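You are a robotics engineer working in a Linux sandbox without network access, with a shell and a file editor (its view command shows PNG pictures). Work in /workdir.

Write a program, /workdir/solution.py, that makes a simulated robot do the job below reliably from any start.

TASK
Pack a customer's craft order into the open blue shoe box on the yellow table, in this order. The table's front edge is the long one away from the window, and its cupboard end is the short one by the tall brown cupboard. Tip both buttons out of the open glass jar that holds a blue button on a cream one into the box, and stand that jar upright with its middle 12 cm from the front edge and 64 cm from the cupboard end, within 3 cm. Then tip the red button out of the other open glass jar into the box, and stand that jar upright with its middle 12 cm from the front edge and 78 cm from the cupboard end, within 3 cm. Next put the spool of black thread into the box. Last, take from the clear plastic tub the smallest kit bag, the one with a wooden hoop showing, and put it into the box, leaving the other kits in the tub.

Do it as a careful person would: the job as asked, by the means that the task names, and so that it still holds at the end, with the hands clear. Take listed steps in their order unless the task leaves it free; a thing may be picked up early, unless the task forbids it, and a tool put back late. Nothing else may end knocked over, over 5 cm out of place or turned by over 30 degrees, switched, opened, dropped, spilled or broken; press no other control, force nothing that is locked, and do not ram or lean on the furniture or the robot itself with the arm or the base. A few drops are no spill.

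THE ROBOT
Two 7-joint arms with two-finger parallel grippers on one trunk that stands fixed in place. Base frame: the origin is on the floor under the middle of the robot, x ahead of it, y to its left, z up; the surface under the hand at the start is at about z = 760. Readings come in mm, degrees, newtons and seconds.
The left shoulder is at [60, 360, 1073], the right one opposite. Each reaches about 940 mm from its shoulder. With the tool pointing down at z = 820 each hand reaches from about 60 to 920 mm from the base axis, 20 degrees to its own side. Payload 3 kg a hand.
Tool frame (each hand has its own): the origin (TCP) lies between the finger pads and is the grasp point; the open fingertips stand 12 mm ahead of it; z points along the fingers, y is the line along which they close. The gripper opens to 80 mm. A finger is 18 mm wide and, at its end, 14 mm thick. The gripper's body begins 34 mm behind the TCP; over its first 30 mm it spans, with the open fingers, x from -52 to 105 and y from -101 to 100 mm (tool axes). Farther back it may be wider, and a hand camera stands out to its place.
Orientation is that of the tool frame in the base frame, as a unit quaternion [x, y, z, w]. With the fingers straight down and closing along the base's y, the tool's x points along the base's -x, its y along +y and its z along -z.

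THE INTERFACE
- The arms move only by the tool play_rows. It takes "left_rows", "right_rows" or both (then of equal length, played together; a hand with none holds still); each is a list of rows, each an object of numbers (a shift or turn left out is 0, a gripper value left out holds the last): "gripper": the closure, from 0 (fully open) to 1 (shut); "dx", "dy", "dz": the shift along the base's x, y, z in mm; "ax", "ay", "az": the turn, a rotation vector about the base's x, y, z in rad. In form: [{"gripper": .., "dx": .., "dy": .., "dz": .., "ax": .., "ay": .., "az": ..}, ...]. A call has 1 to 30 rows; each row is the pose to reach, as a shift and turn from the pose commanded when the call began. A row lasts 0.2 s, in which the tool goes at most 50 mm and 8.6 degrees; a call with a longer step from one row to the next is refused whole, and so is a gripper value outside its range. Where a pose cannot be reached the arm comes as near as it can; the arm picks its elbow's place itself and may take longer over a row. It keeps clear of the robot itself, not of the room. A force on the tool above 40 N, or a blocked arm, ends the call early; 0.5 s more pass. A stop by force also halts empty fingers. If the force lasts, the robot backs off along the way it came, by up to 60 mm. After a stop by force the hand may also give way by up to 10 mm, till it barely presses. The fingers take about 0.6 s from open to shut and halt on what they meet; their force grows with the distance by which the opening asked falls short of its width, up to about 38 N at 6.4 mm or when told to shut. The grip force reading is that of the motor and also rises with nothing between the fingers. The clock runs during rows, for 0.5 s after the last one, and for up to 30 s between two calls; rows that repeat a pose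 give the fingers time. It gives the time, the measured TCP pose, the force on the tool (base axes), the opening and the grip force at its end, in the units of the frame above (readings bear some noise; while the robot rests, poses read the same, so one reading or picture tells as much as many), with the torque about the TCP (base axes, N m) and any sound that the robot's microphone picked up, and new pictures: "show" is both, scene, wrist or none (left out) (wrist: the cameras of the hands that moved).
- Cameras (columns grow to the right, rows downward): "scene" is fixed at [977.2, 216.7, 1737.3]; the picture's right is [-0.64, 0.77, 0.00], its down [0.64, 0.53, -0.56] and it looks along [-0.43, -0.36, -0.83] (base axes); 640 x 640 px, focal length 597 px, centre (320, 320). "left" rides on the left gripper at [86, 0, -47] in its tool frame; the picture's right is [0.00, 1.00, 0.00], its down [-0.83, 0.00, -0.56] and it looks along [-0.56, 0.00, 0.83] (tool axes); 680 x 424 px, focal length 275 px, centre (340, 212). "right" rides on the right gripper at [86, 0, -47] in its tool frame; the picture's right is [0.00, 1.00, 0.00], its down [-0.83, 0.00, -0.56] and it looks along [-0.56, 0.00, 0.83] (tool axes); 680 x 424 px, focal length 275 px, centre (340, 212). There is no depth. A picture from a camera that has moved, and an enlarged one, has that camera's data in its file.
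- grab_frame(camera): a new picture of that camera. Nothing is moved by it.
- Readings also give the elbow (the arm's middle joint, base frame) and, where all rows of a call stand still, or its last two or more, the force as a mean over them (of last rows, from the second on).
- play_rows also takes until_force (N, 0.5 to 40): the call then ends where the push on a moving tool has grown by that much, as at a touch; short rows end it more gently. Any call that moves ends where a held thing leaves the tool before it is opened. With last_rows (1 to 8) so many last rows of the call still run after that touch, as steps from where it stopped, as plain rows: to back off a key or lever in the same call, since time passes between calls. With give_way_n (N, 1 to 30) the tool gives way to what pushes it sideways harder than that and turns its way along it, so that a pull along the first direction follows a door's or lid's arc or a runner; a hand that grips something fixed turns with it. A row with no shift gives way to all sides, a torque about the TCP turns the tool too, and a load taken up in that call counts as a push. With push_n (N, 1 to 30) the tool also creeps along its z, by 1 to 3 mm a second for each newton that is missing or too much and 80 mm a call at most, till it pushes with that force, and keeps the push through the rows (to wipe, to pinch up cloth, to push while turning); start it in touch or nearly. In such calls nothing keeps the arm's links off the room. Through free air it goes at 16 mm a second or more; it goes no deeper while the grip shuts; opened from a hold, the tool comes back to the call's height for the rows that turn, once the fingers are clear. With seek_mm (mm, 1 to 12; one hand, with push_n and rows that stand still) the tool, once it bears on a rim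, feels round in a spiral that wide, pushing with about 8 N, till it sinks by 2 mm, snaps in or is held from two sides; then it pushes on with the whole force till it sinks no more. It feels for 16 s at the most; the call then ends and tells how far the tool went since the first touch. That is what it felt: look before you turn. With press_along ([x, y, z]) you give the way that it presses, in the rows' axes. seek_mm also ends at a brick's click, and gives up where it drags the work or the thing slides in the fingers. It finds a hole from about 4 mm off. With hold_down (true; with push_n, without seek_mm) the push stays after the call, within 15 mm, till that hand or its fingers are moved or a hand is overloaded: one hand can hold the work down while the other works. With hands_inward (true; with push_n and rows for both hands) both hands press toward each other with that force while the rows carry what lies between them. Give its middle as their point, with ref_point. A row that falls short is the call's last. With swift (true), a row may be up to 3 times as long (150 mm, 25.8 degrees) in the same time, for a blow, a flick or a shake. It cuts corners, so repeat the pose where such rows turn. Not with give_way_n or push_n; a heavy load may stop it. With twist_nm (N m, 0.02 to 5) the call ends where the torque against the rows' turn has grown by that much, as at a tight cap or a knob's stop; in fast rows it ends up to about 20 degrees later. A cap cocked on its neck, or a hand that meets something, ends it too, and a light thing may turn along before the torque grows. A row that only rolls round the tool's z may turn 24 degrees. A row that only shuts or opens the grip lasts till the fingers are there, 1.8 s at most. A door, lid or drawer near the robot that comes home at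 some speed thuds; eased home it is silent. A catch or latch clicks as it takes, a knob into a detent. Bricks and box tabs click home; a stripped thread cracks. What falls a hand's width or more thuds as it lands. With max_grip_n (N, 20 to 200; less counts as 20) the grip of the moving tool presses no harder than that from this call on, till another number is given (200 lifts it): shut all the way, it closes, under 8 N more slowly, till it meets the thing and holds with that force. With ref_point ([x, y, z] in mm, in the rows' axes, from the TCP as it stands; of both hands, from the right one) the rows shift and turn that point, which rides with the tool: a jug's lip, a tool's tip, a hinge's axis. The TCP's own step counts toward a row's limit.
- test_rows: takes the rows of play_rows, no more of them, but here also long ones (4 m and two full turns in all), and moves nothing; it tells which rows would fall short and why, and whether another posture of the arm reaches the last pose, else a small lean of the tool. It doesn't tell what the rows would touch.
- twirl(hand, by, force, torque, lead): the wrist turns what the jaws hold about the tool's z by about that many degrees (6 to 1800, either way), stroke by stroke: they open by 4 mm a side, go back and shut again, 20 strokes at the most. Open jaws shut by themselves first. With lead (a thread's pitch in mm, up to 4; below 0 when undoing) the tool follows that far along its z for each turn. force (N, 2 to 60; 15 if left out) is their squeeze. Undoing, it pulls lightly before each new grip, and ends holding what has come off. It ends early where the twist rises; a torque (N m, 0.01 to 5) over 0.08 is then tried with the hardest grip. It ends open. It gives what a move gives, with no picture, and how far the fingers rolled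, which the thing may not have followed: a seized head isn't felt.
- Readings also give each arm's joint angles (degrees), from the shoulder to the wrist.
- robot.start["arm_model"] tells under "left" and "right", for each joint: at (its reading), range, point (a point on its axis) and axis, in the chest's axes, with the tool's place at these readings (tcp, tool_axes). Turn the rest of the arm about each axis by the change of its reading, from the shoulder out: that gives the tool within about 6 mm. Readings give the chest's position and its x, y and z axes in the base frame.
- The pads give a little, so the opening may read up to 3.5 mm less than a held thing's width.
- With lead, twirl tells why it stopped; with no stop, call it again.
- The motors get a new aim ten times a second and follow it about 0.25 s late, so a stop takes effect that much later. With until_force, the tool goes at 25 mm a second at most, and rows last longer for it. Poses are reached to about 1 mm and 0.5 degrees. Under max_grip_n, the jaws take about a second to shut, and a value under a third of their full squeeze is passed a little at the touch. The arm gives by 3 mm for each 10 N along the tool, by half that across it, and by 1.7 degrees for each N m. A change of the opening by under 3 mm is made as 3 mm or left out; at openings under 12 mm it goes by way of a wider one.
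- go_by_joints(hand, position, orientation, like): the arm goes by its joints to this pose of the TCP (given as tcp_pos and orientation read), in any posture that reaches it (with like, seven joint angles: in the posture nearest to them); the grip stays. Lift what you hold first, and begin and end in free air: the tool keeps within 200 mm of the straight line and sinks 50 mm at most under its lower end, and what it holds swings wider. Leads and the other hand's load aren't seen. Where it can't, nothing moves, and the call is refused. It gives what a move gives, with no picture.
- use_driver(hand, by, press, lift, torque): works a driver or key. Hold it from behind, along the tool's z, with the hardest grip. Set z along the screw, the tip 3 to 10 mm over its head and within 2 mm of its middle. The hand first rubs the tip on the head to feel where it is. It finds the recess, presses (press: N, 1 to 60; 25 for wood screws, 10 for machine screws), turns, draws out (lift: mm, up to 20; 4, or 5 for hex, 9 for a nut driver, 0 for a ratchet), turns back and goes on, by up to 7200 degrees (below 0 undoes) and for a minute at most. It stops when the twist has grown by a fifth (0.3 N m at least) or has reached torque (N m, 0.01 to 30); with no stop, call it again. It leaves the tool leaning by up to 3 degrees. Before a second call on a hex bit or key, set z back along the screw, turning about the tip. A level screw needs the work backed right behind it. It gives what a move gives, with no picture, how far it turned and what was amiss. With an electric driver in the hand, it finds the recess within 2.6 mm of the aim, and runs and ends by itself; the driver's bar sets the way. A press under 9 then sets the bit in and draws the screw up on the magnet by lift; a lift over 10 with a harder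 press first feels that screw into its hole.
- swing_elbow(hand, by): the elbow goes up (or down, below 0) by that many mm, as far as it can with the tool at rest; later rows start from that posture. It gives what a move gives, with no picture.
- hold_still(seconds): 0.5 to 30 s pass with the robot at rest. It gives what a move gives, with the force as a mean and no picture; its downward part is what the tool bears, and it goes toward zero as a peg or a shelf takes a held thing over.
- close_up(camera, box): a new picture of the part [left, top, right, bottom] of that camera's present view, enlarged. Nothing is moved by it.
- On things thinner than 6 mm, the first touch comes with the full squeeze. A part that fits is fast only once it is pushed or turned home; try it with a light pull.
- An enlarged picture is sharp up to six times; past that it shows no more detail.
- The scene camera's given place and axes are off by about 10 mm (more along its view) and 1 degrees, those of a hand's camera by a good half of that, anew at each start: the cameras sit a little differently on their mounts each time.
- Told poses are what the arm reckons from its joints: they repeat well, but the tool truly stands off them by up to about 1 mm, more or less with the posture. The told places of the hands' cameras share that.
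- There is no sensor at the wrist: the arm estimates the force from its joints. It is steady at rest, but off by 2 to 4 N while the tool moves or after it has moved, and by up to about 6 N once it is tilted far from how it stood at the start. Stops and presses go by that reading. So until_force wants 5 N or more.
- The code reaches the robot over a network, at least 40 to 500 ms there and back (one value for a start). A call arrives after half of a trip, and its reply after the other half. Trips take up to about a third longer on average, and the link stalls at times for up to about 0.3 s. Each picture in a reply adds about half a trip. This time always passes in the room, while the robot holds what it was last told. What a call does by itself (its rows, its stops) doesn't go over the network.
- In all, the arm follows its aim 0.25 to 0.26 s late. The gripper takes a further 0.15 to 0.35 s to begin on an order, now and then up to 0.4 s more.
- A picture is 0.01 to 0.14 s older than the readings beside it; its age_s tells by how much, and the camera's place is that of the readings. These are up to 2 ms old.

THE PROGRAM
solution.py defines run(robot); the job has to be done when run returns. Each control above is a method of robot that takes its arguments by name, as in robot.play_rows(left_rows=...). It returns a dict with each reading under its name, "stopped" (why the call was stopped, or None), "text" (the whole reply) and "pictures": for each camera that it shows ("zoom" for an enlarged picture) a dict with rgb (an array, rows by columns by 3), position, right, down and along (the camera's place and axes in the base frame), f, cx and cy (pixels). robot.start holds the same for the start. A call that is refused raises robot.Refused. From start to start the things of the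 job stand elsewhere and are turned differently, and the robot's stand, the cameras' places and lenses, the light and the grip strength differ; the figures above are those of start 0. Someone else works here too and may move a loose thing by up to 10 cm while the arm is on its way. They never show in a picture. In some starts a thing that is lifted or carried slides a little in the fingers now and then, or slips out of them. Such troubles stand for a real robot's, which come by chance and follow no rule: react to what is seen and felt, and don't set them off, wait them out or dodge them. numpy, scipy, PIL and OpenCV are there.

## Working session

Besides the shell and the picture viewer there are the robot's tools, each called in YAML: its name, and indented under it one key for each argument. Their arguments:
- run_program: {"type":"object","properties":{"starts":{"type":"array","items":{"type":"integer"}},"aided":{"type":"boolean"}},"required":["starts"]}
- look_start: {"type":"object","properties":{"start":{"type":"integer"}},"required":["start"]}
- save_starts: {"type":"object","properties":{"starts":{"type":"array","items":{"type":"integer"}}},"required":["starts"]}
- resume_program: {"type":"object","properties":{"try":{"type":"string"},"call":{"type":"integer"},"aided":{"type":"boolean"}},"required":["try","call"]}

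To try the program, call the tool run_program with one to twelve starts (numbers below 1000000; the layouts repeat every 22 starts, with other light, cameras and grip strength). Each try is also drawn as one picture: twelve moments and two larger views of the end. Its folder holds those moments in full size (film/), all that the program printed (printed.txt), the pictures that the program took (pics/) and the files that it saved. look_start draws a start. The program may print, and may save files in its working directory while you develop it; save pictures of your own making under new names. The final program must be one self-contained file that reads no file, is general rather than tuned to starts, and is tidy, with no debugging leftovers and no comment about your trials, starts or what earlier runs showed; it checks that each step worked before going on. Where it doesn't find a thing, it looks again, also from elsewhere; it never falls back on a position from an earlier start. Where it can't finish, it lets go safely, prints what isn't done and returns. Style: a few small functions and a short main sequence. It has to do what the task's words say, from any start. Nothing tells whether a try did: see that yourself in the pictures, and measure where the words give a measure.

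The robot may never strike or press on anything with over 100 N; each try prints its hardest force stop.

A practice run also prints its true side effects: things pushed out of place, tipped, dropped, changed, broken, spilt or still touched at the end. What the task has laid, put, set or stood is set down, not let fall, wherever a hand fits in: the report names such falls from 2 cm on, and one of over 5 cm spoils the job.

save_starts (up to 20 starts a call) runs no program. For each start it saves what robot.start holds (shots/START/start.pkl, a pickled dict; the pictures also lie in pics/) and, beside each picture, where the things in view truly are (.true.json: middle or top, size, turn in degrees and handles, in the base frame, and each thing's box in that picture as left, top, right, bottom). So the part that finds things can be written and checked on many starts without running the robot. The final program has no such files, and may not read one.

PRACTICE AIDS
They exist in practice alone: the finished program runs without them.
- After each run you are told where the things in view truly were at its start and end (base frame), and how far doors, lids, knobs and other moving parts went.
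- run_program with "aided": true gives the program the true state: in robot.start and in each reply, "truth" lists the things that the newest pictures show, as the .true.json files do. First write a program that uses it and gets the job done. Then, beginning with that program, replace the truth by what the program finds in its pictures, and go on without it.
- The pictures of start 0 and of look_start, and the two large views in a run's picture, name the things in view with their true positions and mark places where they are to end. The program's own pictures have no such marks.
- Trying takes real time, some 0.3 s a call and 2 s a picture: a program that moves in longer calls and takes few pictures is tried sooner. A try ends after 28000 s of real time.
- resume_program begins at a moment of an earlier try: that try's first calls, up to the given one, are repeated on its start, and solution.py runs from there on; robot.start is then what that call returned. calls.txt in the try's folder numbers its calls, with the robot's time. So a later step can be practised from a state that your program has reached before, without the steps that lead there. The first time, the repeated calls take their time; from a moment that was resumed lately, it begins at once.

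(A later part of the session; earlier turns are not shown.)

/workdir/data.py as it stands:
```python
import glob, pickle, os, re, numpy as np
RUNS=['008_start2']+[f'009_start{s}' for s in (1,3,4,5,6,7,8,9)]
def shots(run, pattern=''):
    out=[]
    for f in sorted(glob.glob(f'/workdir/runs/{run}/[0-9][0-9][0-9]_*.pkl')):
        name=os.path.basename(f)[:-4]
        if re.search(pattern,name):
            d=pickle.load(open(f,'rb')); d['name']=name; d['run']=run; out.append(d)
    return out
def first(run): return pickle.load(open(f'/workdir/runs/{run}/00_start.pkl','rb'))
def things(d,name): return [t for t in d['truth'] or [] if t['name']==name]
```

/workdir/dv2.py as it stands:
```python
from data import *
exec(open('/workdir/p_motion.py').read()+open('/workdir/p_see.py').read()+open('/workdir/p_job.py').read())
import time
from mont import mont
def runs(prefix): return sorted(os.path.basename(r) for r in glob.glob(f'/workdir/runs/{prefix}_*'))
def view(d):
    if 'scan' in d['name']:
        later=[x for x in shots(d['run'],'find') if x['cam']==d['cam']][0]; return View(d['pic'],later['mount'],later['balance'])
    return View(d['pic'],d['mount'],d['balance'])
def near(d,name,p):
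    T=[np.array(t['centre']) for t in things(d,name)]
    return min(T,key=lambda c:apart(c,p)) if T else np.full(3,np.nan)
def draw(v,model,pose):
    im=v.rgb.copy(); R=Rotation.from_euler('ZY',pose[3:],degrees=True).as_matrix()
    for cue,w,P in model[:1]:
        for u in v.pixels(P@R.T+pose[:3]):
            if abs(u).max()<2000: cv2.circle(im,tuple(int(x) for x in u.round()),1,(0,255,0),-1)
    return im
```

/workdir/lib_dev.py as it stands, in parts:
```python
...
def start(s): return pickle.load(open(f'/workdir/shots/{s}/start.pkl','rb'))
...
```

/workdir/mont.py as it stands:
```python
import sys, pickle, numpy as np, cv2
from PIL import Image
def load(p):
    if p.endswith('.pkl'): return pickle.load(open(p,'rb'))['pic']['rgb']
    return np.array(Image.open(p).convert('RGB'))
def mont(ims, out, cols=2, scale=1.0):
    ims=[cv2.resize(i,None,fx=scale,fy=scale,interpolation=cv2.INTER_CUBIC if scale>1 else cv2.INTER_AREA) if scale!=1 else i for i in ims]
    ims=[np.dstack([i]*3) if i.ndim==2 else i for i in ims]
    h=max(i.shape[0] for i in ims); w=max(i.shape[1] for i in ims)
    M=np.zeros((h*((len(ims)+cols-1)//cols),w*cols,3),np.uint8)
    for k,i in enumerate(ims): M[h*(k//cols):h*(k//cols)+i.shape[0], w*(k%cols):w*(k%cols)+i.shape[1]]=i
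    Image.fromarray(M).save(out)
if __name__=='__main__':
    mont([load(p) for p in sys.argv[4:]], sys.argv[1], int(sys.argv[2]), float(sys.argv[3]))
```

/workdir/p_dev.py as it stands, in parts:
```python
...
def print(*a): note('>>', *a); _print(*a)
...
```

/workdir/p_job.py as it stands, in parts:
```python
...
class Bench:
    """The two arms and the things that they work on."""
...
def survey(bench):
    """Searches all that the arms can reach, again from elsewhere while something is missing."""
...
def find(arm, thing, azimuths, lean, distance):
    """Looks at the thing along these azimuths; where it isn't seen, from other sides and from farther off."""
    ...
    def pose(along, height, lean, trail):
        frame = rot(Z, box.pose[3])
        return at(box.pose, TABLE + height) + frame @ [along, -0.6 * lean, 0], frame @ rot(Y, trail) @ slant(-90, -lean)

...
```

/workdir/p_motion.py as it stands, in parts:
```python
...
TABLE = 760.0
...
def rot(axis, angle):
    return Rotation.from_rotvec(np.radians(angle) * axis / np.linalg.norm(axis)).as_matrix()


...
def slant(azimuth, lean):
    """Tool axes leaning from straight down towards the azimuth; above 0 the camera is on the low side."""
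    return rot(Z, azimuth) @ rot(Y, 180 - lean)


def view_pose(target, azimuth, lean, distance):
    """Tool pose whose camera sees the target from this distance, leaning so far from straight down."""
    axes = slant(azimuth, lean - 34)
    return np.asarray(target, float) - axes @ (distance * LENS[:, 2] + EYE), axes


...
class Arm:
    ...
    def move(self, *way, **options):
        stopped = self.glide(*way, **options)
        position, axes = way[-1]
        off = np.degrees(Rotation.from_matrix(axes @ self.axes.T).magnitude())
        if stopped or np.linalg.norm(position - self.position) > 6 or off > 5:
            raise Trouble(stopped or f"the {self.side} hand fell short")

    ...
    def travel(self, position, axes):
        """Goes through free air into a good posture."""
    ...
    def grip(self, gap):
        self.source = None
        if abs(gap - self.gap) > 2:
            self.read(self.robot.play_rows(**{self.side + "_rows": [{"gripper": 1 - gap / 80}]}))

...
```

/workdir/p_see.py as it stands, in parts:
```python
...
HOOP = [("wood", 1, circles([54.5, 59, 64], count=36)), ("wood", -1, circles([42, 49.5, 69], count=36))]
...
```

resume_program:
  try: "023_start12"
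  call: 35
  aided: true

```text
start 12: the program ran to its end; ended at 93 s after 8 calls; force stops 0; side effects: none; picture: runs/024_start12/film.png
truly, at the start (base frame, mm): tall jam jar middle [650.0, 120.0, 804.0], turned -90.0 degrees; shoe box middle [530.0, -158.0, 818.0], turned 92.0 degrees; coat button middle [650.0, 120.0, 771.0], turned -90.0 degrees; coat button middle [650.0, 120.0, 766.0], turned -90.0 degrees; yellow table top [550.0, 320.0, 760.0], turned -90.0 degrees; tall jam jar middle [690.0, 250.0, 804.0], turned -90.0 degrees; coat button middle [690.0, 250.0, 766.0], turned -90.0 degrees; thread spool middle [717.0, 49.0, 781.0], turned 163.0 degrees; stock shoe box top [530.0, -158.0, 764.0], turned 92.0 degrees; dream catcher kit middle [759.0, -414.0, 860.0], turned -90.0 degrees; colouring kit middle [813.0, -384.0, 891.0], turned -91.0 degrees; navy fabric pack middle [763.0, -168.0, 773.0], turned -85.0 degrees; scratch art kit middle [783.0, -418.0, 867.0], turned -91.0 degrees; lolly stick kit middle [829.0, -420.0, 871.0], turned -89.0 degrees; handwritten price card middle [959.0, -453.0, 1021.0], turned -90.0 degrees
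truly, at the end (base frame, mm): tall jam jar middle [650.0, 120.0, 804.0], turned -90.0 degrees; shoe box middle [530.0, -158.0, 818.0], turned 92.0 degrees; coat button middle [650.0, 120.0, 771.0], turned -90.0 degrees; yellow table top [550.0, 320.0, 760.0], turned -90.0 degrees; tall jam jar middle [690.0, 250.0, 804.0], turned -90.0 degrees; coat button middle [690.0, 250.0, 766.0], turned -90.0 degrees; thread spool middle [717.0, 49.0, 781.0], turned 163.0 degrees; stock shoe box top [530.0, -158.0, 764.0], turned 92.0 degrees; dream catcher kit middle [525.0, -213.0, 774.0]; navy fabric pack middle [763.0, -168.0, 773.0], turned -85.0 degrees; colouring kit middle [813.0, -383.0, 891.0], turned -91.0 degrees; scratch art kit middle [785.0, -416.0, 866.0]; red fabric pack middle [875.0, -235.0, 766.0], turned -72.0 degrees; clear plastic tub middle [783.0, -417.0, 809.0], turned -90.0 degrees; lolly stick kit middle [830.0, -420.0, 871.0], turned -89.0 degrees; olive fabric pack middle [915.0, -84.0, 766.0], turned -68.0 degrees
None
```

resume_program:
  try: "023_start18"
  call: 35
  aided: true

```text
start 18: the program ran to its end; ended at 101 s after 8 calls; force stops 0; side effects: none; picture: runs/025_start18/film.png
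truly, at the start (base frame, mm): tall jam jar middle [700.0, 220.0, 804.0], turned -90.0 degrees; shoe box middle [580.0, -80.0, 818.0], turned -90.0 degrees; coat button middle [700.0, 220.0, 771.0], turned -90.0 degrees; coat button middle [700.0, 220.0, 766.0], turned -90.0 degrees; yellow table top [600.0, 420.0, 760.0], turned -90.0 degrees; tall jam jar middle [740.0, 350.0, 804.0], turned -90.0 degrees; coat button middle [740.0, 350.0, 766.0], turned -90.0 degrees; thread spool middle [741.0, 51.0, 781.0], turned -22.0 degrees; stock shoe box top [580.0, -80.0, 764.0], turned -90.0 degrees; dream catcher kit middle [809.0, -314.0, 860.0], turned -90.0 degrees; colouring kit middle [863.0, -284.0, 891.0], turned -91.0 degrees; scratch art kit middle [834.0, -318.0, 867.0], turned -91.0 degrees; lolly stick kit middle [879.0, -320.0, 871.0], turned -89.0 degrees; handwritten price card middle [1009.0, -353.0, 1021.0], turned -90.0 degrees
truly, at the end (base frame, mm): tall jam jar middle [700.0, 220.0, 804.0], turned -90.0 degrees; shoe box middle [580.0, -80.0, 818.0], turned -90.0 degrees; coat button middle [700.0, 220.0, 771.0], turned -90.0 degrees; yellow table top [600.0, 420.0, 760.0], turned -90.0 degrees; tall jam jar middle [740.0, 350.0, 804.0], turned -90.0 degrees; coat button middle [740.0, 350.0, 766.0], turned -90.0 degrees; thread spool middle [741.0, 51.0, 781.0], turned -22.0 degrees; stock shoe box top [580.0, -80.0, 764.0], turned -90.0 degrees; dream catcher kit middle [570.0, -113.0, 775.0]; navy fabric pack middle [813.0, -68.0, 773.0], turned -85.0 degrees; colouring kit middle [863.0, -283.0, 891.0], turned -91.0 degrees; scratch art kit middle [836.0, -317.0, 866.0]; clear plastic tub middle [833.0, -317.0, 809.0], turned -90.0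 degrees; red fabric pack middle [925.0, -135.0, 766.0], turned -72.0 degrees; lolly stick kit middle [880.0, -320.0, 871.0], turned -89.0 degrees; olive fabric pack middle [965.0, 16.0, 766.0], turned -68.0 degrees
stopped in row 5 (right hand): the force on the tool changed by as much as was asked; the commanded pose now lies on the row's line, as far along as the tool got
```

```bash
cd /workdir; cat runs/024*/log.txt runs/025*/log.txt | cut -c1-170; python3 - <<'EOF'
from dv2 import *
mont([d['pic']['rgb'][40:,120:560] for r in runs('024')+runs('025') for d in shots(r)],'v/a.png',4,0.85)
EOF
```

```text
#1 run-run play r t=87.4 p=[539,-151,784] Fz=6.5 gap=3.4/4.9 q=[7,31,14,120,-3,44,21] 
>> None
#2 run-run look right jar[650,120,804] box[530,-158,818] button[650,120,771] jar[690,250,804] button[690,250,766] spool[717,49,781] kit[528,-213,777]
#3 run-run play r t=89.2 p=[539,-151,782] Fz=1.7 gap=79.9/0.1 q=[7,32,14,119,-3,44,21] 
#4 run-run look right kit[525,-213,775]
#5 run-run play r t=90.7 p=[539,-151,830] Fz=1.4 gap=79.9/0.1 q=[7,25,15,120,-1,49,20] 
#6 run-run look right kit[525,-213,774]
#7 run-run play r t=92.6 p=[539,-150,900] Fz=-0.6 gap=79.9/0.1 q=[6,18,16,119,0,58,19] 
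#8 run-run look right
#1 run-run play r t=93.8 p=[589,-74,788] Fz=5.3 gap=2.2/30.1 q=[21,40,5,102,4,51,23] stopped in row 5 (right hand): the force on the tool changed by as much as was asked;
>> stopped in row 5 (right hand): the force on the tool changed by as much as was asked; the commanded pose now lies on the row's line, as far along as the tool got
#2 run-run look right jar[700,220,804] box[580,-80,818] button[700,220,771] jar[740,350,804] button[740,350,766] spool[741,51,781] kit[572,-123,780]
#3 run-run play r t=96.7 p=[588,-74,788] Fz=-1.3 gap=79.9/0.1 q=[21,40,5,102,3,52,23] 
#4 run-run look right kit[571,-116,777]
#5 run-run play r t=98.5 p=[587,-74,828] Fz=-1.7 gap=79.9/0.1 q=[21,35,6,103,4,55,23] 
#6 run-run look right kit[570,-114,775]
#7 run-run play r t=100.8 p=[588,-73,901] Fz=-0.5 gap=79.9/0.1 q=[20,28,6,102,4,63,24] 
#8 run-run look right kit[570,-113,775]
```

View /workdir/v/a.png

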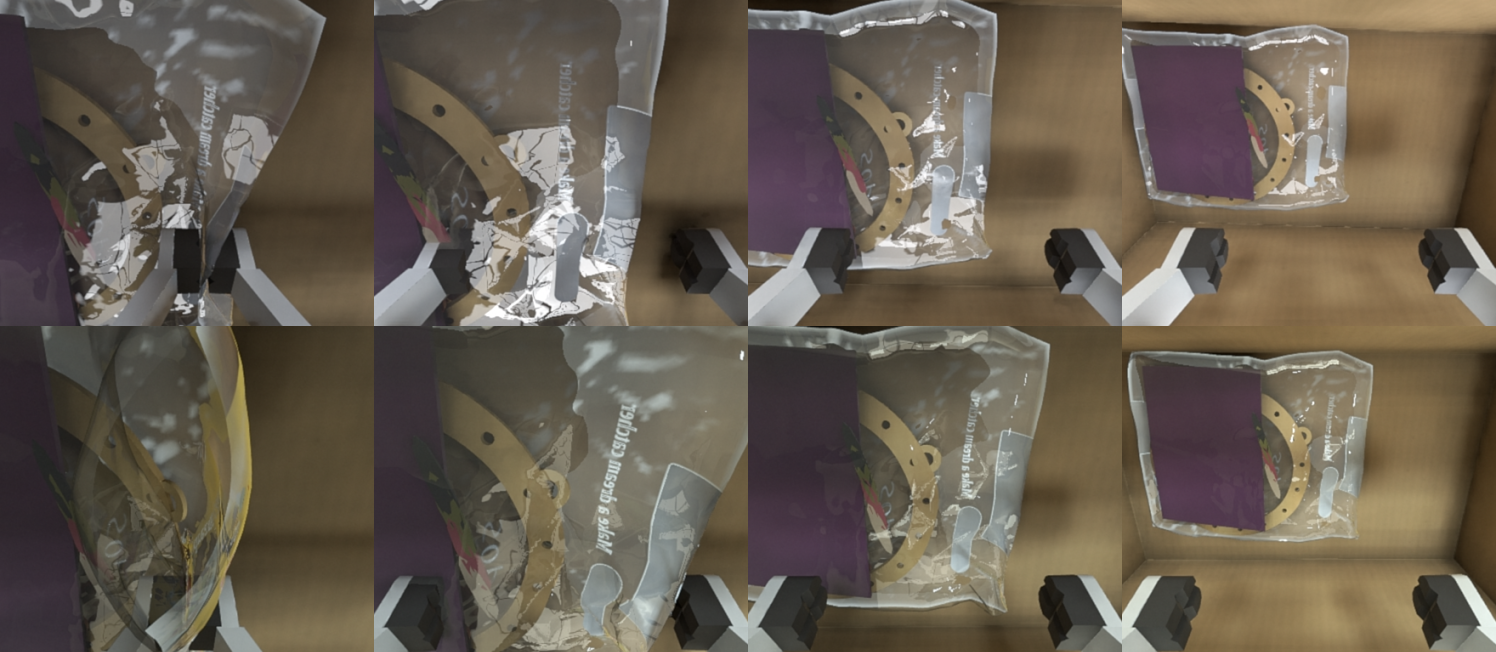

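```bash
cd /workdir && cat > e12.py <<'EOF'
def run(robot):
    bench = Bench(robot); survey(bench); arm, L, kit = bench.right, bench.left, bench.kit
    def shot(): robot.close_up(camera='left', box=[255, 127, 425, 297])
    try:
        L.travel(*view_pose(kit.pose[:3] + [5, -10, 70], -88, 84, 360))
    except Trouble as e: print(e)
    find(arm, kit, [-35, 20], 55, 280); shot()
    k = int(abs(robot.start['left_tcp_pos'][0] * 10)) % 4
    depth, drag = [(103, 35), (97, 35), (103, 50), (97, 50)][k]
    print(depth, drag)
    kit.rests = [(HOOP, 0.42, (TABLE + 77, 0, 85), (8, 20, 25))]
    arm.grip(20)
    frame = rot(Z, kit.pose[3]); axes = frame @ slant(0, 0)
    way = [(kit.pose[:3] + frame @ [b, -6, a + 12], axes) for b, a in ((21, 190), (21, 125), (21, depth), (21 - drag, depth), (21 - drag, 135), (-20, 190))]
    arm.travel(*way[0]); arm.move(way[1]); arm.move(way[2], step=8); shot()
    arm.move(way[3], step=8); shot()
    arm.move(*way[4:], step=10); shot()
    find(arm, kit, [-35, 20], 55, 280); shot()
EOF
cat p_motion.py p_see.py p_job.py e12.py p_dev.py > solution.py
```

```text
(no output)
```

run_program:
  starts: [3,11,17,18,12,2]
  aided: true

```text
start 3: the program ran to its end; ended at 75 s after 36 calls; force stops 0; side effects: none; picture: runs/026_start3/film.png
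truly, at the start (base frame, mm): tall jam jar middle [650.0, 120.0, 804.0], turned -90.0 degrees; shoe box middle [548.0, -211.0, 818.0], turned 90.0 degrees; coat button middle [650.0, 120.0, 771.0], turned -90.0 degrees; yellow table top [550.0, 320.0, 760.0], turned -90.0 degrees; tall jam jar middle [690.0, 250.0, 804.0], turned -90.0 degrees; coat button middle [690.0, 250.0, 766.0], turned -90.0 degrees; thread spool middle [712.0, 50.0, 781.0], turned 129.0 degrees; stock shoe box top [548.0, -211.0, 764.0], turned 90.0 degrees; dream catcher kit middle [759.0, -414.0, 860.0], turned -90.0 degrees
truly, at the end (base frame, mm): tall jam jar middle [650.0, 120.0, 804.0], turned -90.0 degrees; shoe box middle [548.0, -211.0, 818.0], turned 90.0 degrees; coat button middle [650.0, 120.0, 771.0], turned -90.0 degrees; coat button middle [650.0, 120.0, 766.0], turned -90.0 degrees; yellow table top [550.0, 320.0, 760.0], turned -90.0 degrees; tall jam jar middle [690.0, 250.0, 804.0], turned -90.0 degrees; coat button middle [690.0, 250.0, 766.0], turned -90.0 degrees; thread spool middle [712.0, 50.0, 781.0], turned 129.0 degrees; stock shoe box top [548.0, -211.0, 764.0], turned 90.0 degrees; dream catcher kit middle [761.0, -409.0, 859.0]; scratch art kit middle [784.0, -418.0, 867.0], turned -91.0 degrees; navy fabric pack middle [763.0, -168.0, 773.0], turned -85.0 degrees; colouring kit middle [813.0, -383.0, 891.0], turned -91.0 degrees; lolly stick kit middle [830.0, -420.0, 871.0], turned -89.0 degrees; clear plastic tub middle [783.0, -417.0, 809.0], turned -90.0 degrees; red fabric pack middle [875.0, -235.0, 766.0], turned -72.0 degrees
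103 35

start 11: the program ran to its end; ended at 81 s after 36 calls; force stops 0; side effects: none; picture: runs/026_start11/film.png
truly, at the start (base frame, mm): tall jam jar middle [650.0, 220.0, 804.0], turned -90.0 degrees; shoe box middle [510.0, -88.0, 818.0], turned -113.0 degrees; coat button middle [650.0, 220.0, 771.0], turned -90.0 degrees; yellow table top [550.0, 420.0, 760.0], turned -90.0 degrees; tall jam jar middle [690.0, 350.0, 804.0], turned -90.0 degrees; coat button middle [690.0, 350.0, 766.0], turned -90.0 degrees; thread spool middle [758.0, 154.0, 781.0], turned -95.0 degrees; stock shoe box top [510.0, -88.0, 764.0], turned -113.0 degrees; dream catcher kit middle [759.0, -314.0, 860.0], turned -90.0 degrees
truly, at the end (base frame, mm): tall jam jar middle [650.0, 220.0, 804.0], turned -90.0 degrees; shoe box middle [510.0, -88.0, 818.0], turned -113.0 degrees; coat button middle [650.0, 220.0, 771.0], turned -90.0 degrees; yellow table top [550.0, 420.0, 760.0], turned -90.0 degrees; tall jam jar middle [690.0, 350.0, 804.0], turned -90.0 degrees; coat button middle [690.0, 350.0, 766.0], turned -90.0 degrees; thread spool middle [758.0, 154.0, 781.0], turned -95.0 degrees; stock shoe box top [510.0, -88.0, 764.0], turned -113.0 degrees; dream catcher kit middle [736.0, -309.0, 859.0]; scratch art kit middle [784.0, -318.0, 867.0], turned -91.0 degrees; navy fabric pack middle [763.0, -68.0, 773.0], turned -85.0 degrees; colouring kit middle [813.0, -283.0, 891.0], turned -91.0 degrees; lolly stick kit middle [830.0, -320.0, 871.0], turned -89.0 degrees; clear plastic tub middle [783.0, -317.0, 809.0], turned -90.0 degrees; red fabric pack middle [875.0, -135.0, 766.0], turned -72.0 degrees; olive fabric pack middle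 [915.0, 17.0, 766.0], turned -68.0 degrees
truly, parts that move: left stock cupboard door turns from 0 (shut) to 92 (open) degrees: 0 at the start, 0 to 0 on the way, 0 at the end
97 50

start 17: the program ran to its end; ended at 79 s after 36 calls; force stops 0; side effects: none; picture: runs/026_start17/film.png
truly, at the start (base frame, mm): tall jam jar middle [650.0, 220.0, 804.0], turned -90.0 degrees; shoe box middle [530.0, -80.0, 818.0], turned -90.0 degrees; coat button middle [650.0, 220.0, 771.0], turned -90.0 degrees; yellow table top [550.0, 420.0, 760.0], turned -90.0 degrees; tall jam jar middle [690.0, 350.0, 804.0], turned -90.0 degrees; coat button middle [690.0, 350.0, 766.0], turned -90.0 degrees; thread spool middle [699.0, 51.0, 781.0], turned -148.0 degrees; stock shoe box top [530.0, -80.0, 764.0], turned -90.0 degrees; dream catcher kit middle [759.0, -314.0, 860.0], turned -90.0 degrees
truly, at the end (base frame, mm): tall jam jar middle [650.0, 220.0, 804.0], turned -90.0 degrees; shoe box middle [530.0, -80.0, 818.0], turned -90.0 degrees; coat button middle [650.0, 220.0, 771.0], turned -90.0 degrees; yellow table top [550.0, 420.0, 760.0], turned -90.0 degrees; tall jam jar middle [690.0, 350.0, 804.0], turned -90.0 degrees; coat button middle [690.0, 350.0, 766.0], turned -90.0 degrees; thread spool middle [699.0, 51.0, 781.0], turned -148.0 degrees; stock shoe box top [530.0, -80.0, 764.0], turned -90.0 degrees; dream catcher kit middle [736.0, -308.0, 859.0]; scratch art kit middle [784.0, -318.0, 867.0], turned -91.0 degrees; navy fabric pack middle [763.0, -68.0, 773.0], turned -85.0 degrees; colouring kit middle [813.0, -283.0, 891.0], turned -91.0 degrees; lolly stick kit middle [830.0, -320.0, 871.0], turned -89.0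 degrees; clear plastic tub middle [783.0, -317.0, 809.0], turned -90.0 degrees; red fabric pack middle [875.0, -135.0, 766.0], turned -72.0 degrees; olive fabric pack middle [915.0, 17.0, 766.0], turned -68.0 degrees
truly, parts that move: left stock cupboard door turns from 0 (shut) to 92 (open) degrees: 0 at the start, 0 to 0 on the way, 0 at the end
103 50

start 18: the program ran to its end; ended at 82 s after 36 calls; force stops 0; side effects: none; picture: runs/026_start18/film.png
truly, at the start (base frame, mm): tall jam jar middle [700.0, 220.0, 804.0], turned -90.0 degrees; shoe box middle [580.0, -80.0, 818.0], turned -90.0 degrees; coat button middle [700.0, 220.0, 771.0], turned -90.0 degrees; coat button middle [700.0, 220.0, 766.0], turned -90.0 degrees; yellow table top [600.0, 420.0, 760.0], turned -90.0 degrees; tall jam jar middle [740.0, 350.0, 804.0], turned -90.0 degrees; coat button middle [740.0, 350.0, 766.0], turned -90.0 degrees; thread spool middle [741.0, 51.0, 781.0], turned -22.0 degrees; stock shoe box top [580.0, -80.0, 764.0], turned -90.0 degrees; dream catcher kit middle [809.0, -314.0, 860.0], turned -90.0 degrees; colouring kit middle [863.0, -284.0, 891.0], turned -91.0 degrees; scratch art kit middle [834.0, -318.0, 867.0], turned -91.0 degrees; lolly stick kit middle [879.0, -320.0, 871.0], turned -89.0 degrees; handwritten price card middle [1009.0, -353.0, 1021.0], turned -90.0 degrees
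truly, at the end (base frame, mm): tall jam jar middle [700.0, 220.0, 804.0], turned -90.0 degrees; shoe box middle [580.0, -80.0, 818.0], turned -90.0 degrees; coat button middle [700.0, 220.0, 771.0], turned -90.0 degrees; yellow table top [600.0, 420.0, 760.0], turned -90.0 degrees; tall jam jar middle [740.0, 350.0, 804.0], turned -90.0 degrees; coat button middle [740.0, 350.0, 766.0], turned -90.0 degrees; thread spool middle [741.0, 51.0, 781.0], turned -22.0 degrees; stock shoe box top [580.0, -80.0, 764.0], turned -90.0 degrees; dream catcher kit middle [786.0, -309.0, 859.0]; scratch art kit middle [833.0, -318.0, 867.0], turned -91.0 degrees; navy fabric pack middle [813.0, -68.0, 773.0], turned -85.0 degrees; colouring kit middle [863.0, -284.0, 891.0], turned -91.0 degrees; lolly stick kit middle [880.0, -320.0, 871.0], turned -89.0 degrees; clear plastic tub middle [833.0, -317.0, 809.0], turned -90.0 degrees; red fabric pack middle [925.0, -135.0, 766.0], turned -72.0 degrees; olive fabric pack middle [965.0, 16.0, 766.0], turned -68.0 degrees
103 50

start 12: the program ran to its end; ended at 75 s after 36 calls; force stops 0; side effects: none; picture: runs/026_start12/film.png
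truly, at the start (base frame, mm): tall jam jar middle [650.0, 120.0, 804.0], turned -90.0 degrees; shoe box middle [530.0, -158.0, 818.0], turned 92.0 degrees; coat button middle [650.0, 120.0, 771.0], turned -90.0 degrees; coat button middle [650.0, 120.0, 766.0], turned -90.0 degrees; yellow table top [550.0, 320.0, 760.0], turned -90.0 degrees; tall jam jar middle [690.0, 250.0, 804.0], turned -90.0 degrees; coat button middle [690.0, 250.0, 766.0], turned -90.0 degrees; thread spool middle [717.0, 49.0, 781.0], turned 163.0 degrees; stock shoe box top [530.0, -158.0, 764.0], turned 92.0 degrees; dream catcher kit middle [759.0, -414.0, 860.0], turned -90.0 degrees; colouring kit middle [813.0, -384.0, 891.0], turned -91.0 degrees; navy fabric pack middle [763.0, -168.0, 773.0], turned -85.0 degrees; scratch art kit middle [783.0, -418.0, 867.0], turned -91.0 degrees; lolly stick kit middle [829.0, -420.0, 871.0], turned -89.0 degrees; handwritten price card middle [959.0, -453.0, 1021.0], turned -90.0 degrees
truly, at the end (base frame, mm): tall jam jar middle [650.0, 120.0, 804.0], turned -90.0 degrees; shoe box middle [530.0, -158.0, 818.0], turned 92.0 degrees; coat button middle [650.0, 120.0, 771.0], turned -90.0 degrees; yellow table top [550.0, 320.0, 760.0], turned -90.0 degrees; tall jam jar middle [690.0, 250.0, 804.0], turned -90.0 degrees; coat button middle [690.0, 250.0, 766.0], turned -90.0 degrees; thread spool middle [717.0, 49.0, 781.0], turned 163.0 degrees; stock shoe box top [530.0, -158.0, 764.0], turned 92.0 degrees; dream catcher kit middle [736.0, -409.0, 859.0]; scratch art kit middle [783.0, -418.0, 867.0], turned -91.0 degrees; navy fabric pack middle [763.0, -168.0, 773.0], turned -85.0 degrees; colouring kit middle [813.0, -384.0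, 891.0], turned -91.0 degrees; lolly stick kit middle [829.0, -420.0, 871.0], turned -89.0 degrees; clear plastic tub middle [783.0, -417.0, 809.0], turned -90.0 degrees; red fabric pack middle [875.0, -235.0, 766.0], turned -72.0 degrees; olive fabric pack middle [915.0, -84.0, 766.0], turned -68.0 degrees
97 35

start 2: the program ran to its end; ended at 77 s after 36 calls; force stops 0; side effects: none; picture: runs/026_start2/film.png
truly, at the start (base frame, mm): tall jam jar middle [700.0, 170.0, 804.0], turned -90.0 degrees; shoe box middle [591.0, -74.0, 818.0], turned 86.0 degrees; coat button middle [700.0, 170.0, 771.0], turned -90.0 degrees; yellow table top [600.0, 370.0, 760.0], turned -90.0 degrees; tall jam jar middle [740.0, 300.0, 804.0], turned -90.0 degrees; coat button middle [740.0, 300.0, 766.0], turned -90.0 degrees; thread spool middle [797.0, 128.0, 781.0], turned -27.0 degrees; stock shoe box top [591.0, -74.0, 764.0], turned 86.0 degrees; dream catcher kit middle [809.0, -364.0, 860.0], turned -90.0 degrees
truly, at the end (base frame, mm): tall jam jar middle [700.0, 170.0, 804.0], turned -90.0 degrees; shoe box middle [591.0, -74.0, 818.0], turned 86.0 degrees; coat button middle [700.0, 170.0, 771.0], turned -90.0 degrees; yellow table top [600.0, 370.0, 760.0], turned -90.0 degrees; tall jam jar middle [740.0, 300.0, 804.0], turned -90.0 degrees; coat button middle [740.0, 300.0, 766.0], turned -90.0 degrees; thread spool middle [797.0, 128.0, 781.0], turned -27.0 degrees; dream catcher kit middle [786.0, -359.0, 859.0]; scratch art kit middle [833.0, -368.0, 867.0], turned -91.0 degrees; navy fabric pack middle [813.0, -118.0, 773.0], turned -85.0 degrees; colouring kit middle [863.0, -334.0, 891.0], turned -91.0 degrees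; lolly stick kit middle [879.0, -370.0, 871.0], turned -89.0 degrees; clear plastic tub middle [833.0, -367.0, 809.0], turned -90.0 degrees; red fabric pack middle [925.0, -185.0, 766.0], turned -72.0 degrees; olive fabric pack middle [965.0, -34.0, 766.0], turned -68.0 degrees; pink sewing kit middle [927.0, 104.0, 764.0], turned -90.0 degrees
97 50
```

```bash
cd /workdir; grep -h "hoop .*,[789][0-9]\] s=0.[4-9]\|>>" runs/026*/log.txt | cut -c1-100; python3 - <<'EOF'
from dv2 import *
mont([cv2.resize(d['pic']['rgb'][::-1,::-1],(270,270),interpolation=cv2.INTER_AREA) for r in runs('026') for d in shots(r,'shot')],'v/a.png',5,1)
EOF
```

```text
    SPOT the kit with the hoop [753,-300,838,-2,95] s=0.69 err=[-6,14]
    SPOT the kit with the hoop [753,-300,837,-1,95] s=0.72 err=[-6,14]
>> 97 50
    SPOT the kit with the hoop [736,-300,835,0,81] s=0.66 err=[0,9]
    SPOT the kit with the hoop [754,-403,837,-1,95] s=0.69 err=[-5,11]
    SPOT the kit with the hoop [752,-401,838,-1,94] s=0.71 err=[-7,13]
>> 97 35
    SPOT the kit with the hoop [735,-401,836,0,81] s=0.67 err=[-1,8]
    SPOT the kit with the hoop [751,-301,839,-1,95] s=0.66 err=[-8,13]
    SPOT the kit with the hoop [753,-301,837,-1,94] s=0.73 err=[-6,13]
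>> 103 50
    SPOT the kit with the hoop [735,-301,835,1,80] s=0.62 err=[-1,5]
    SPOT the kit with the hoop [803,-301,837,-1,94] s=0.67 err=[-6,13]
    SPOT the kit with the hoop [802,-301,837,-1,94] s=0.69 err=[-7,13]
>> 103 50
    SPOT the kit with the hoop [786,-301,835,0,80] s=0.67 err=[3,6]
    SPOT the kit with the hoop [805,-351,837,-1,95] s=0.71 err=[-4,13]
    SPOT the kit with the hoop [803,-350,837,-1,94] s=0.73 err=[-6,14]
>> 97 50
    SPOT the kit with the hoop [786,-350,836,1,80] s=0.66 err=[3,7]
    SPOT the kit with the hoop [754,-401,837,1,94] s=0.65 err=[-5,13]
    SPOT the kit with the hoop [754,-400,837,0,93] s=0.66 err=[-5,14]
>> 103 35
    SPOT the kit with the hoop [751,-399,837,-2,96] s=0.67 err=[0,11]
```

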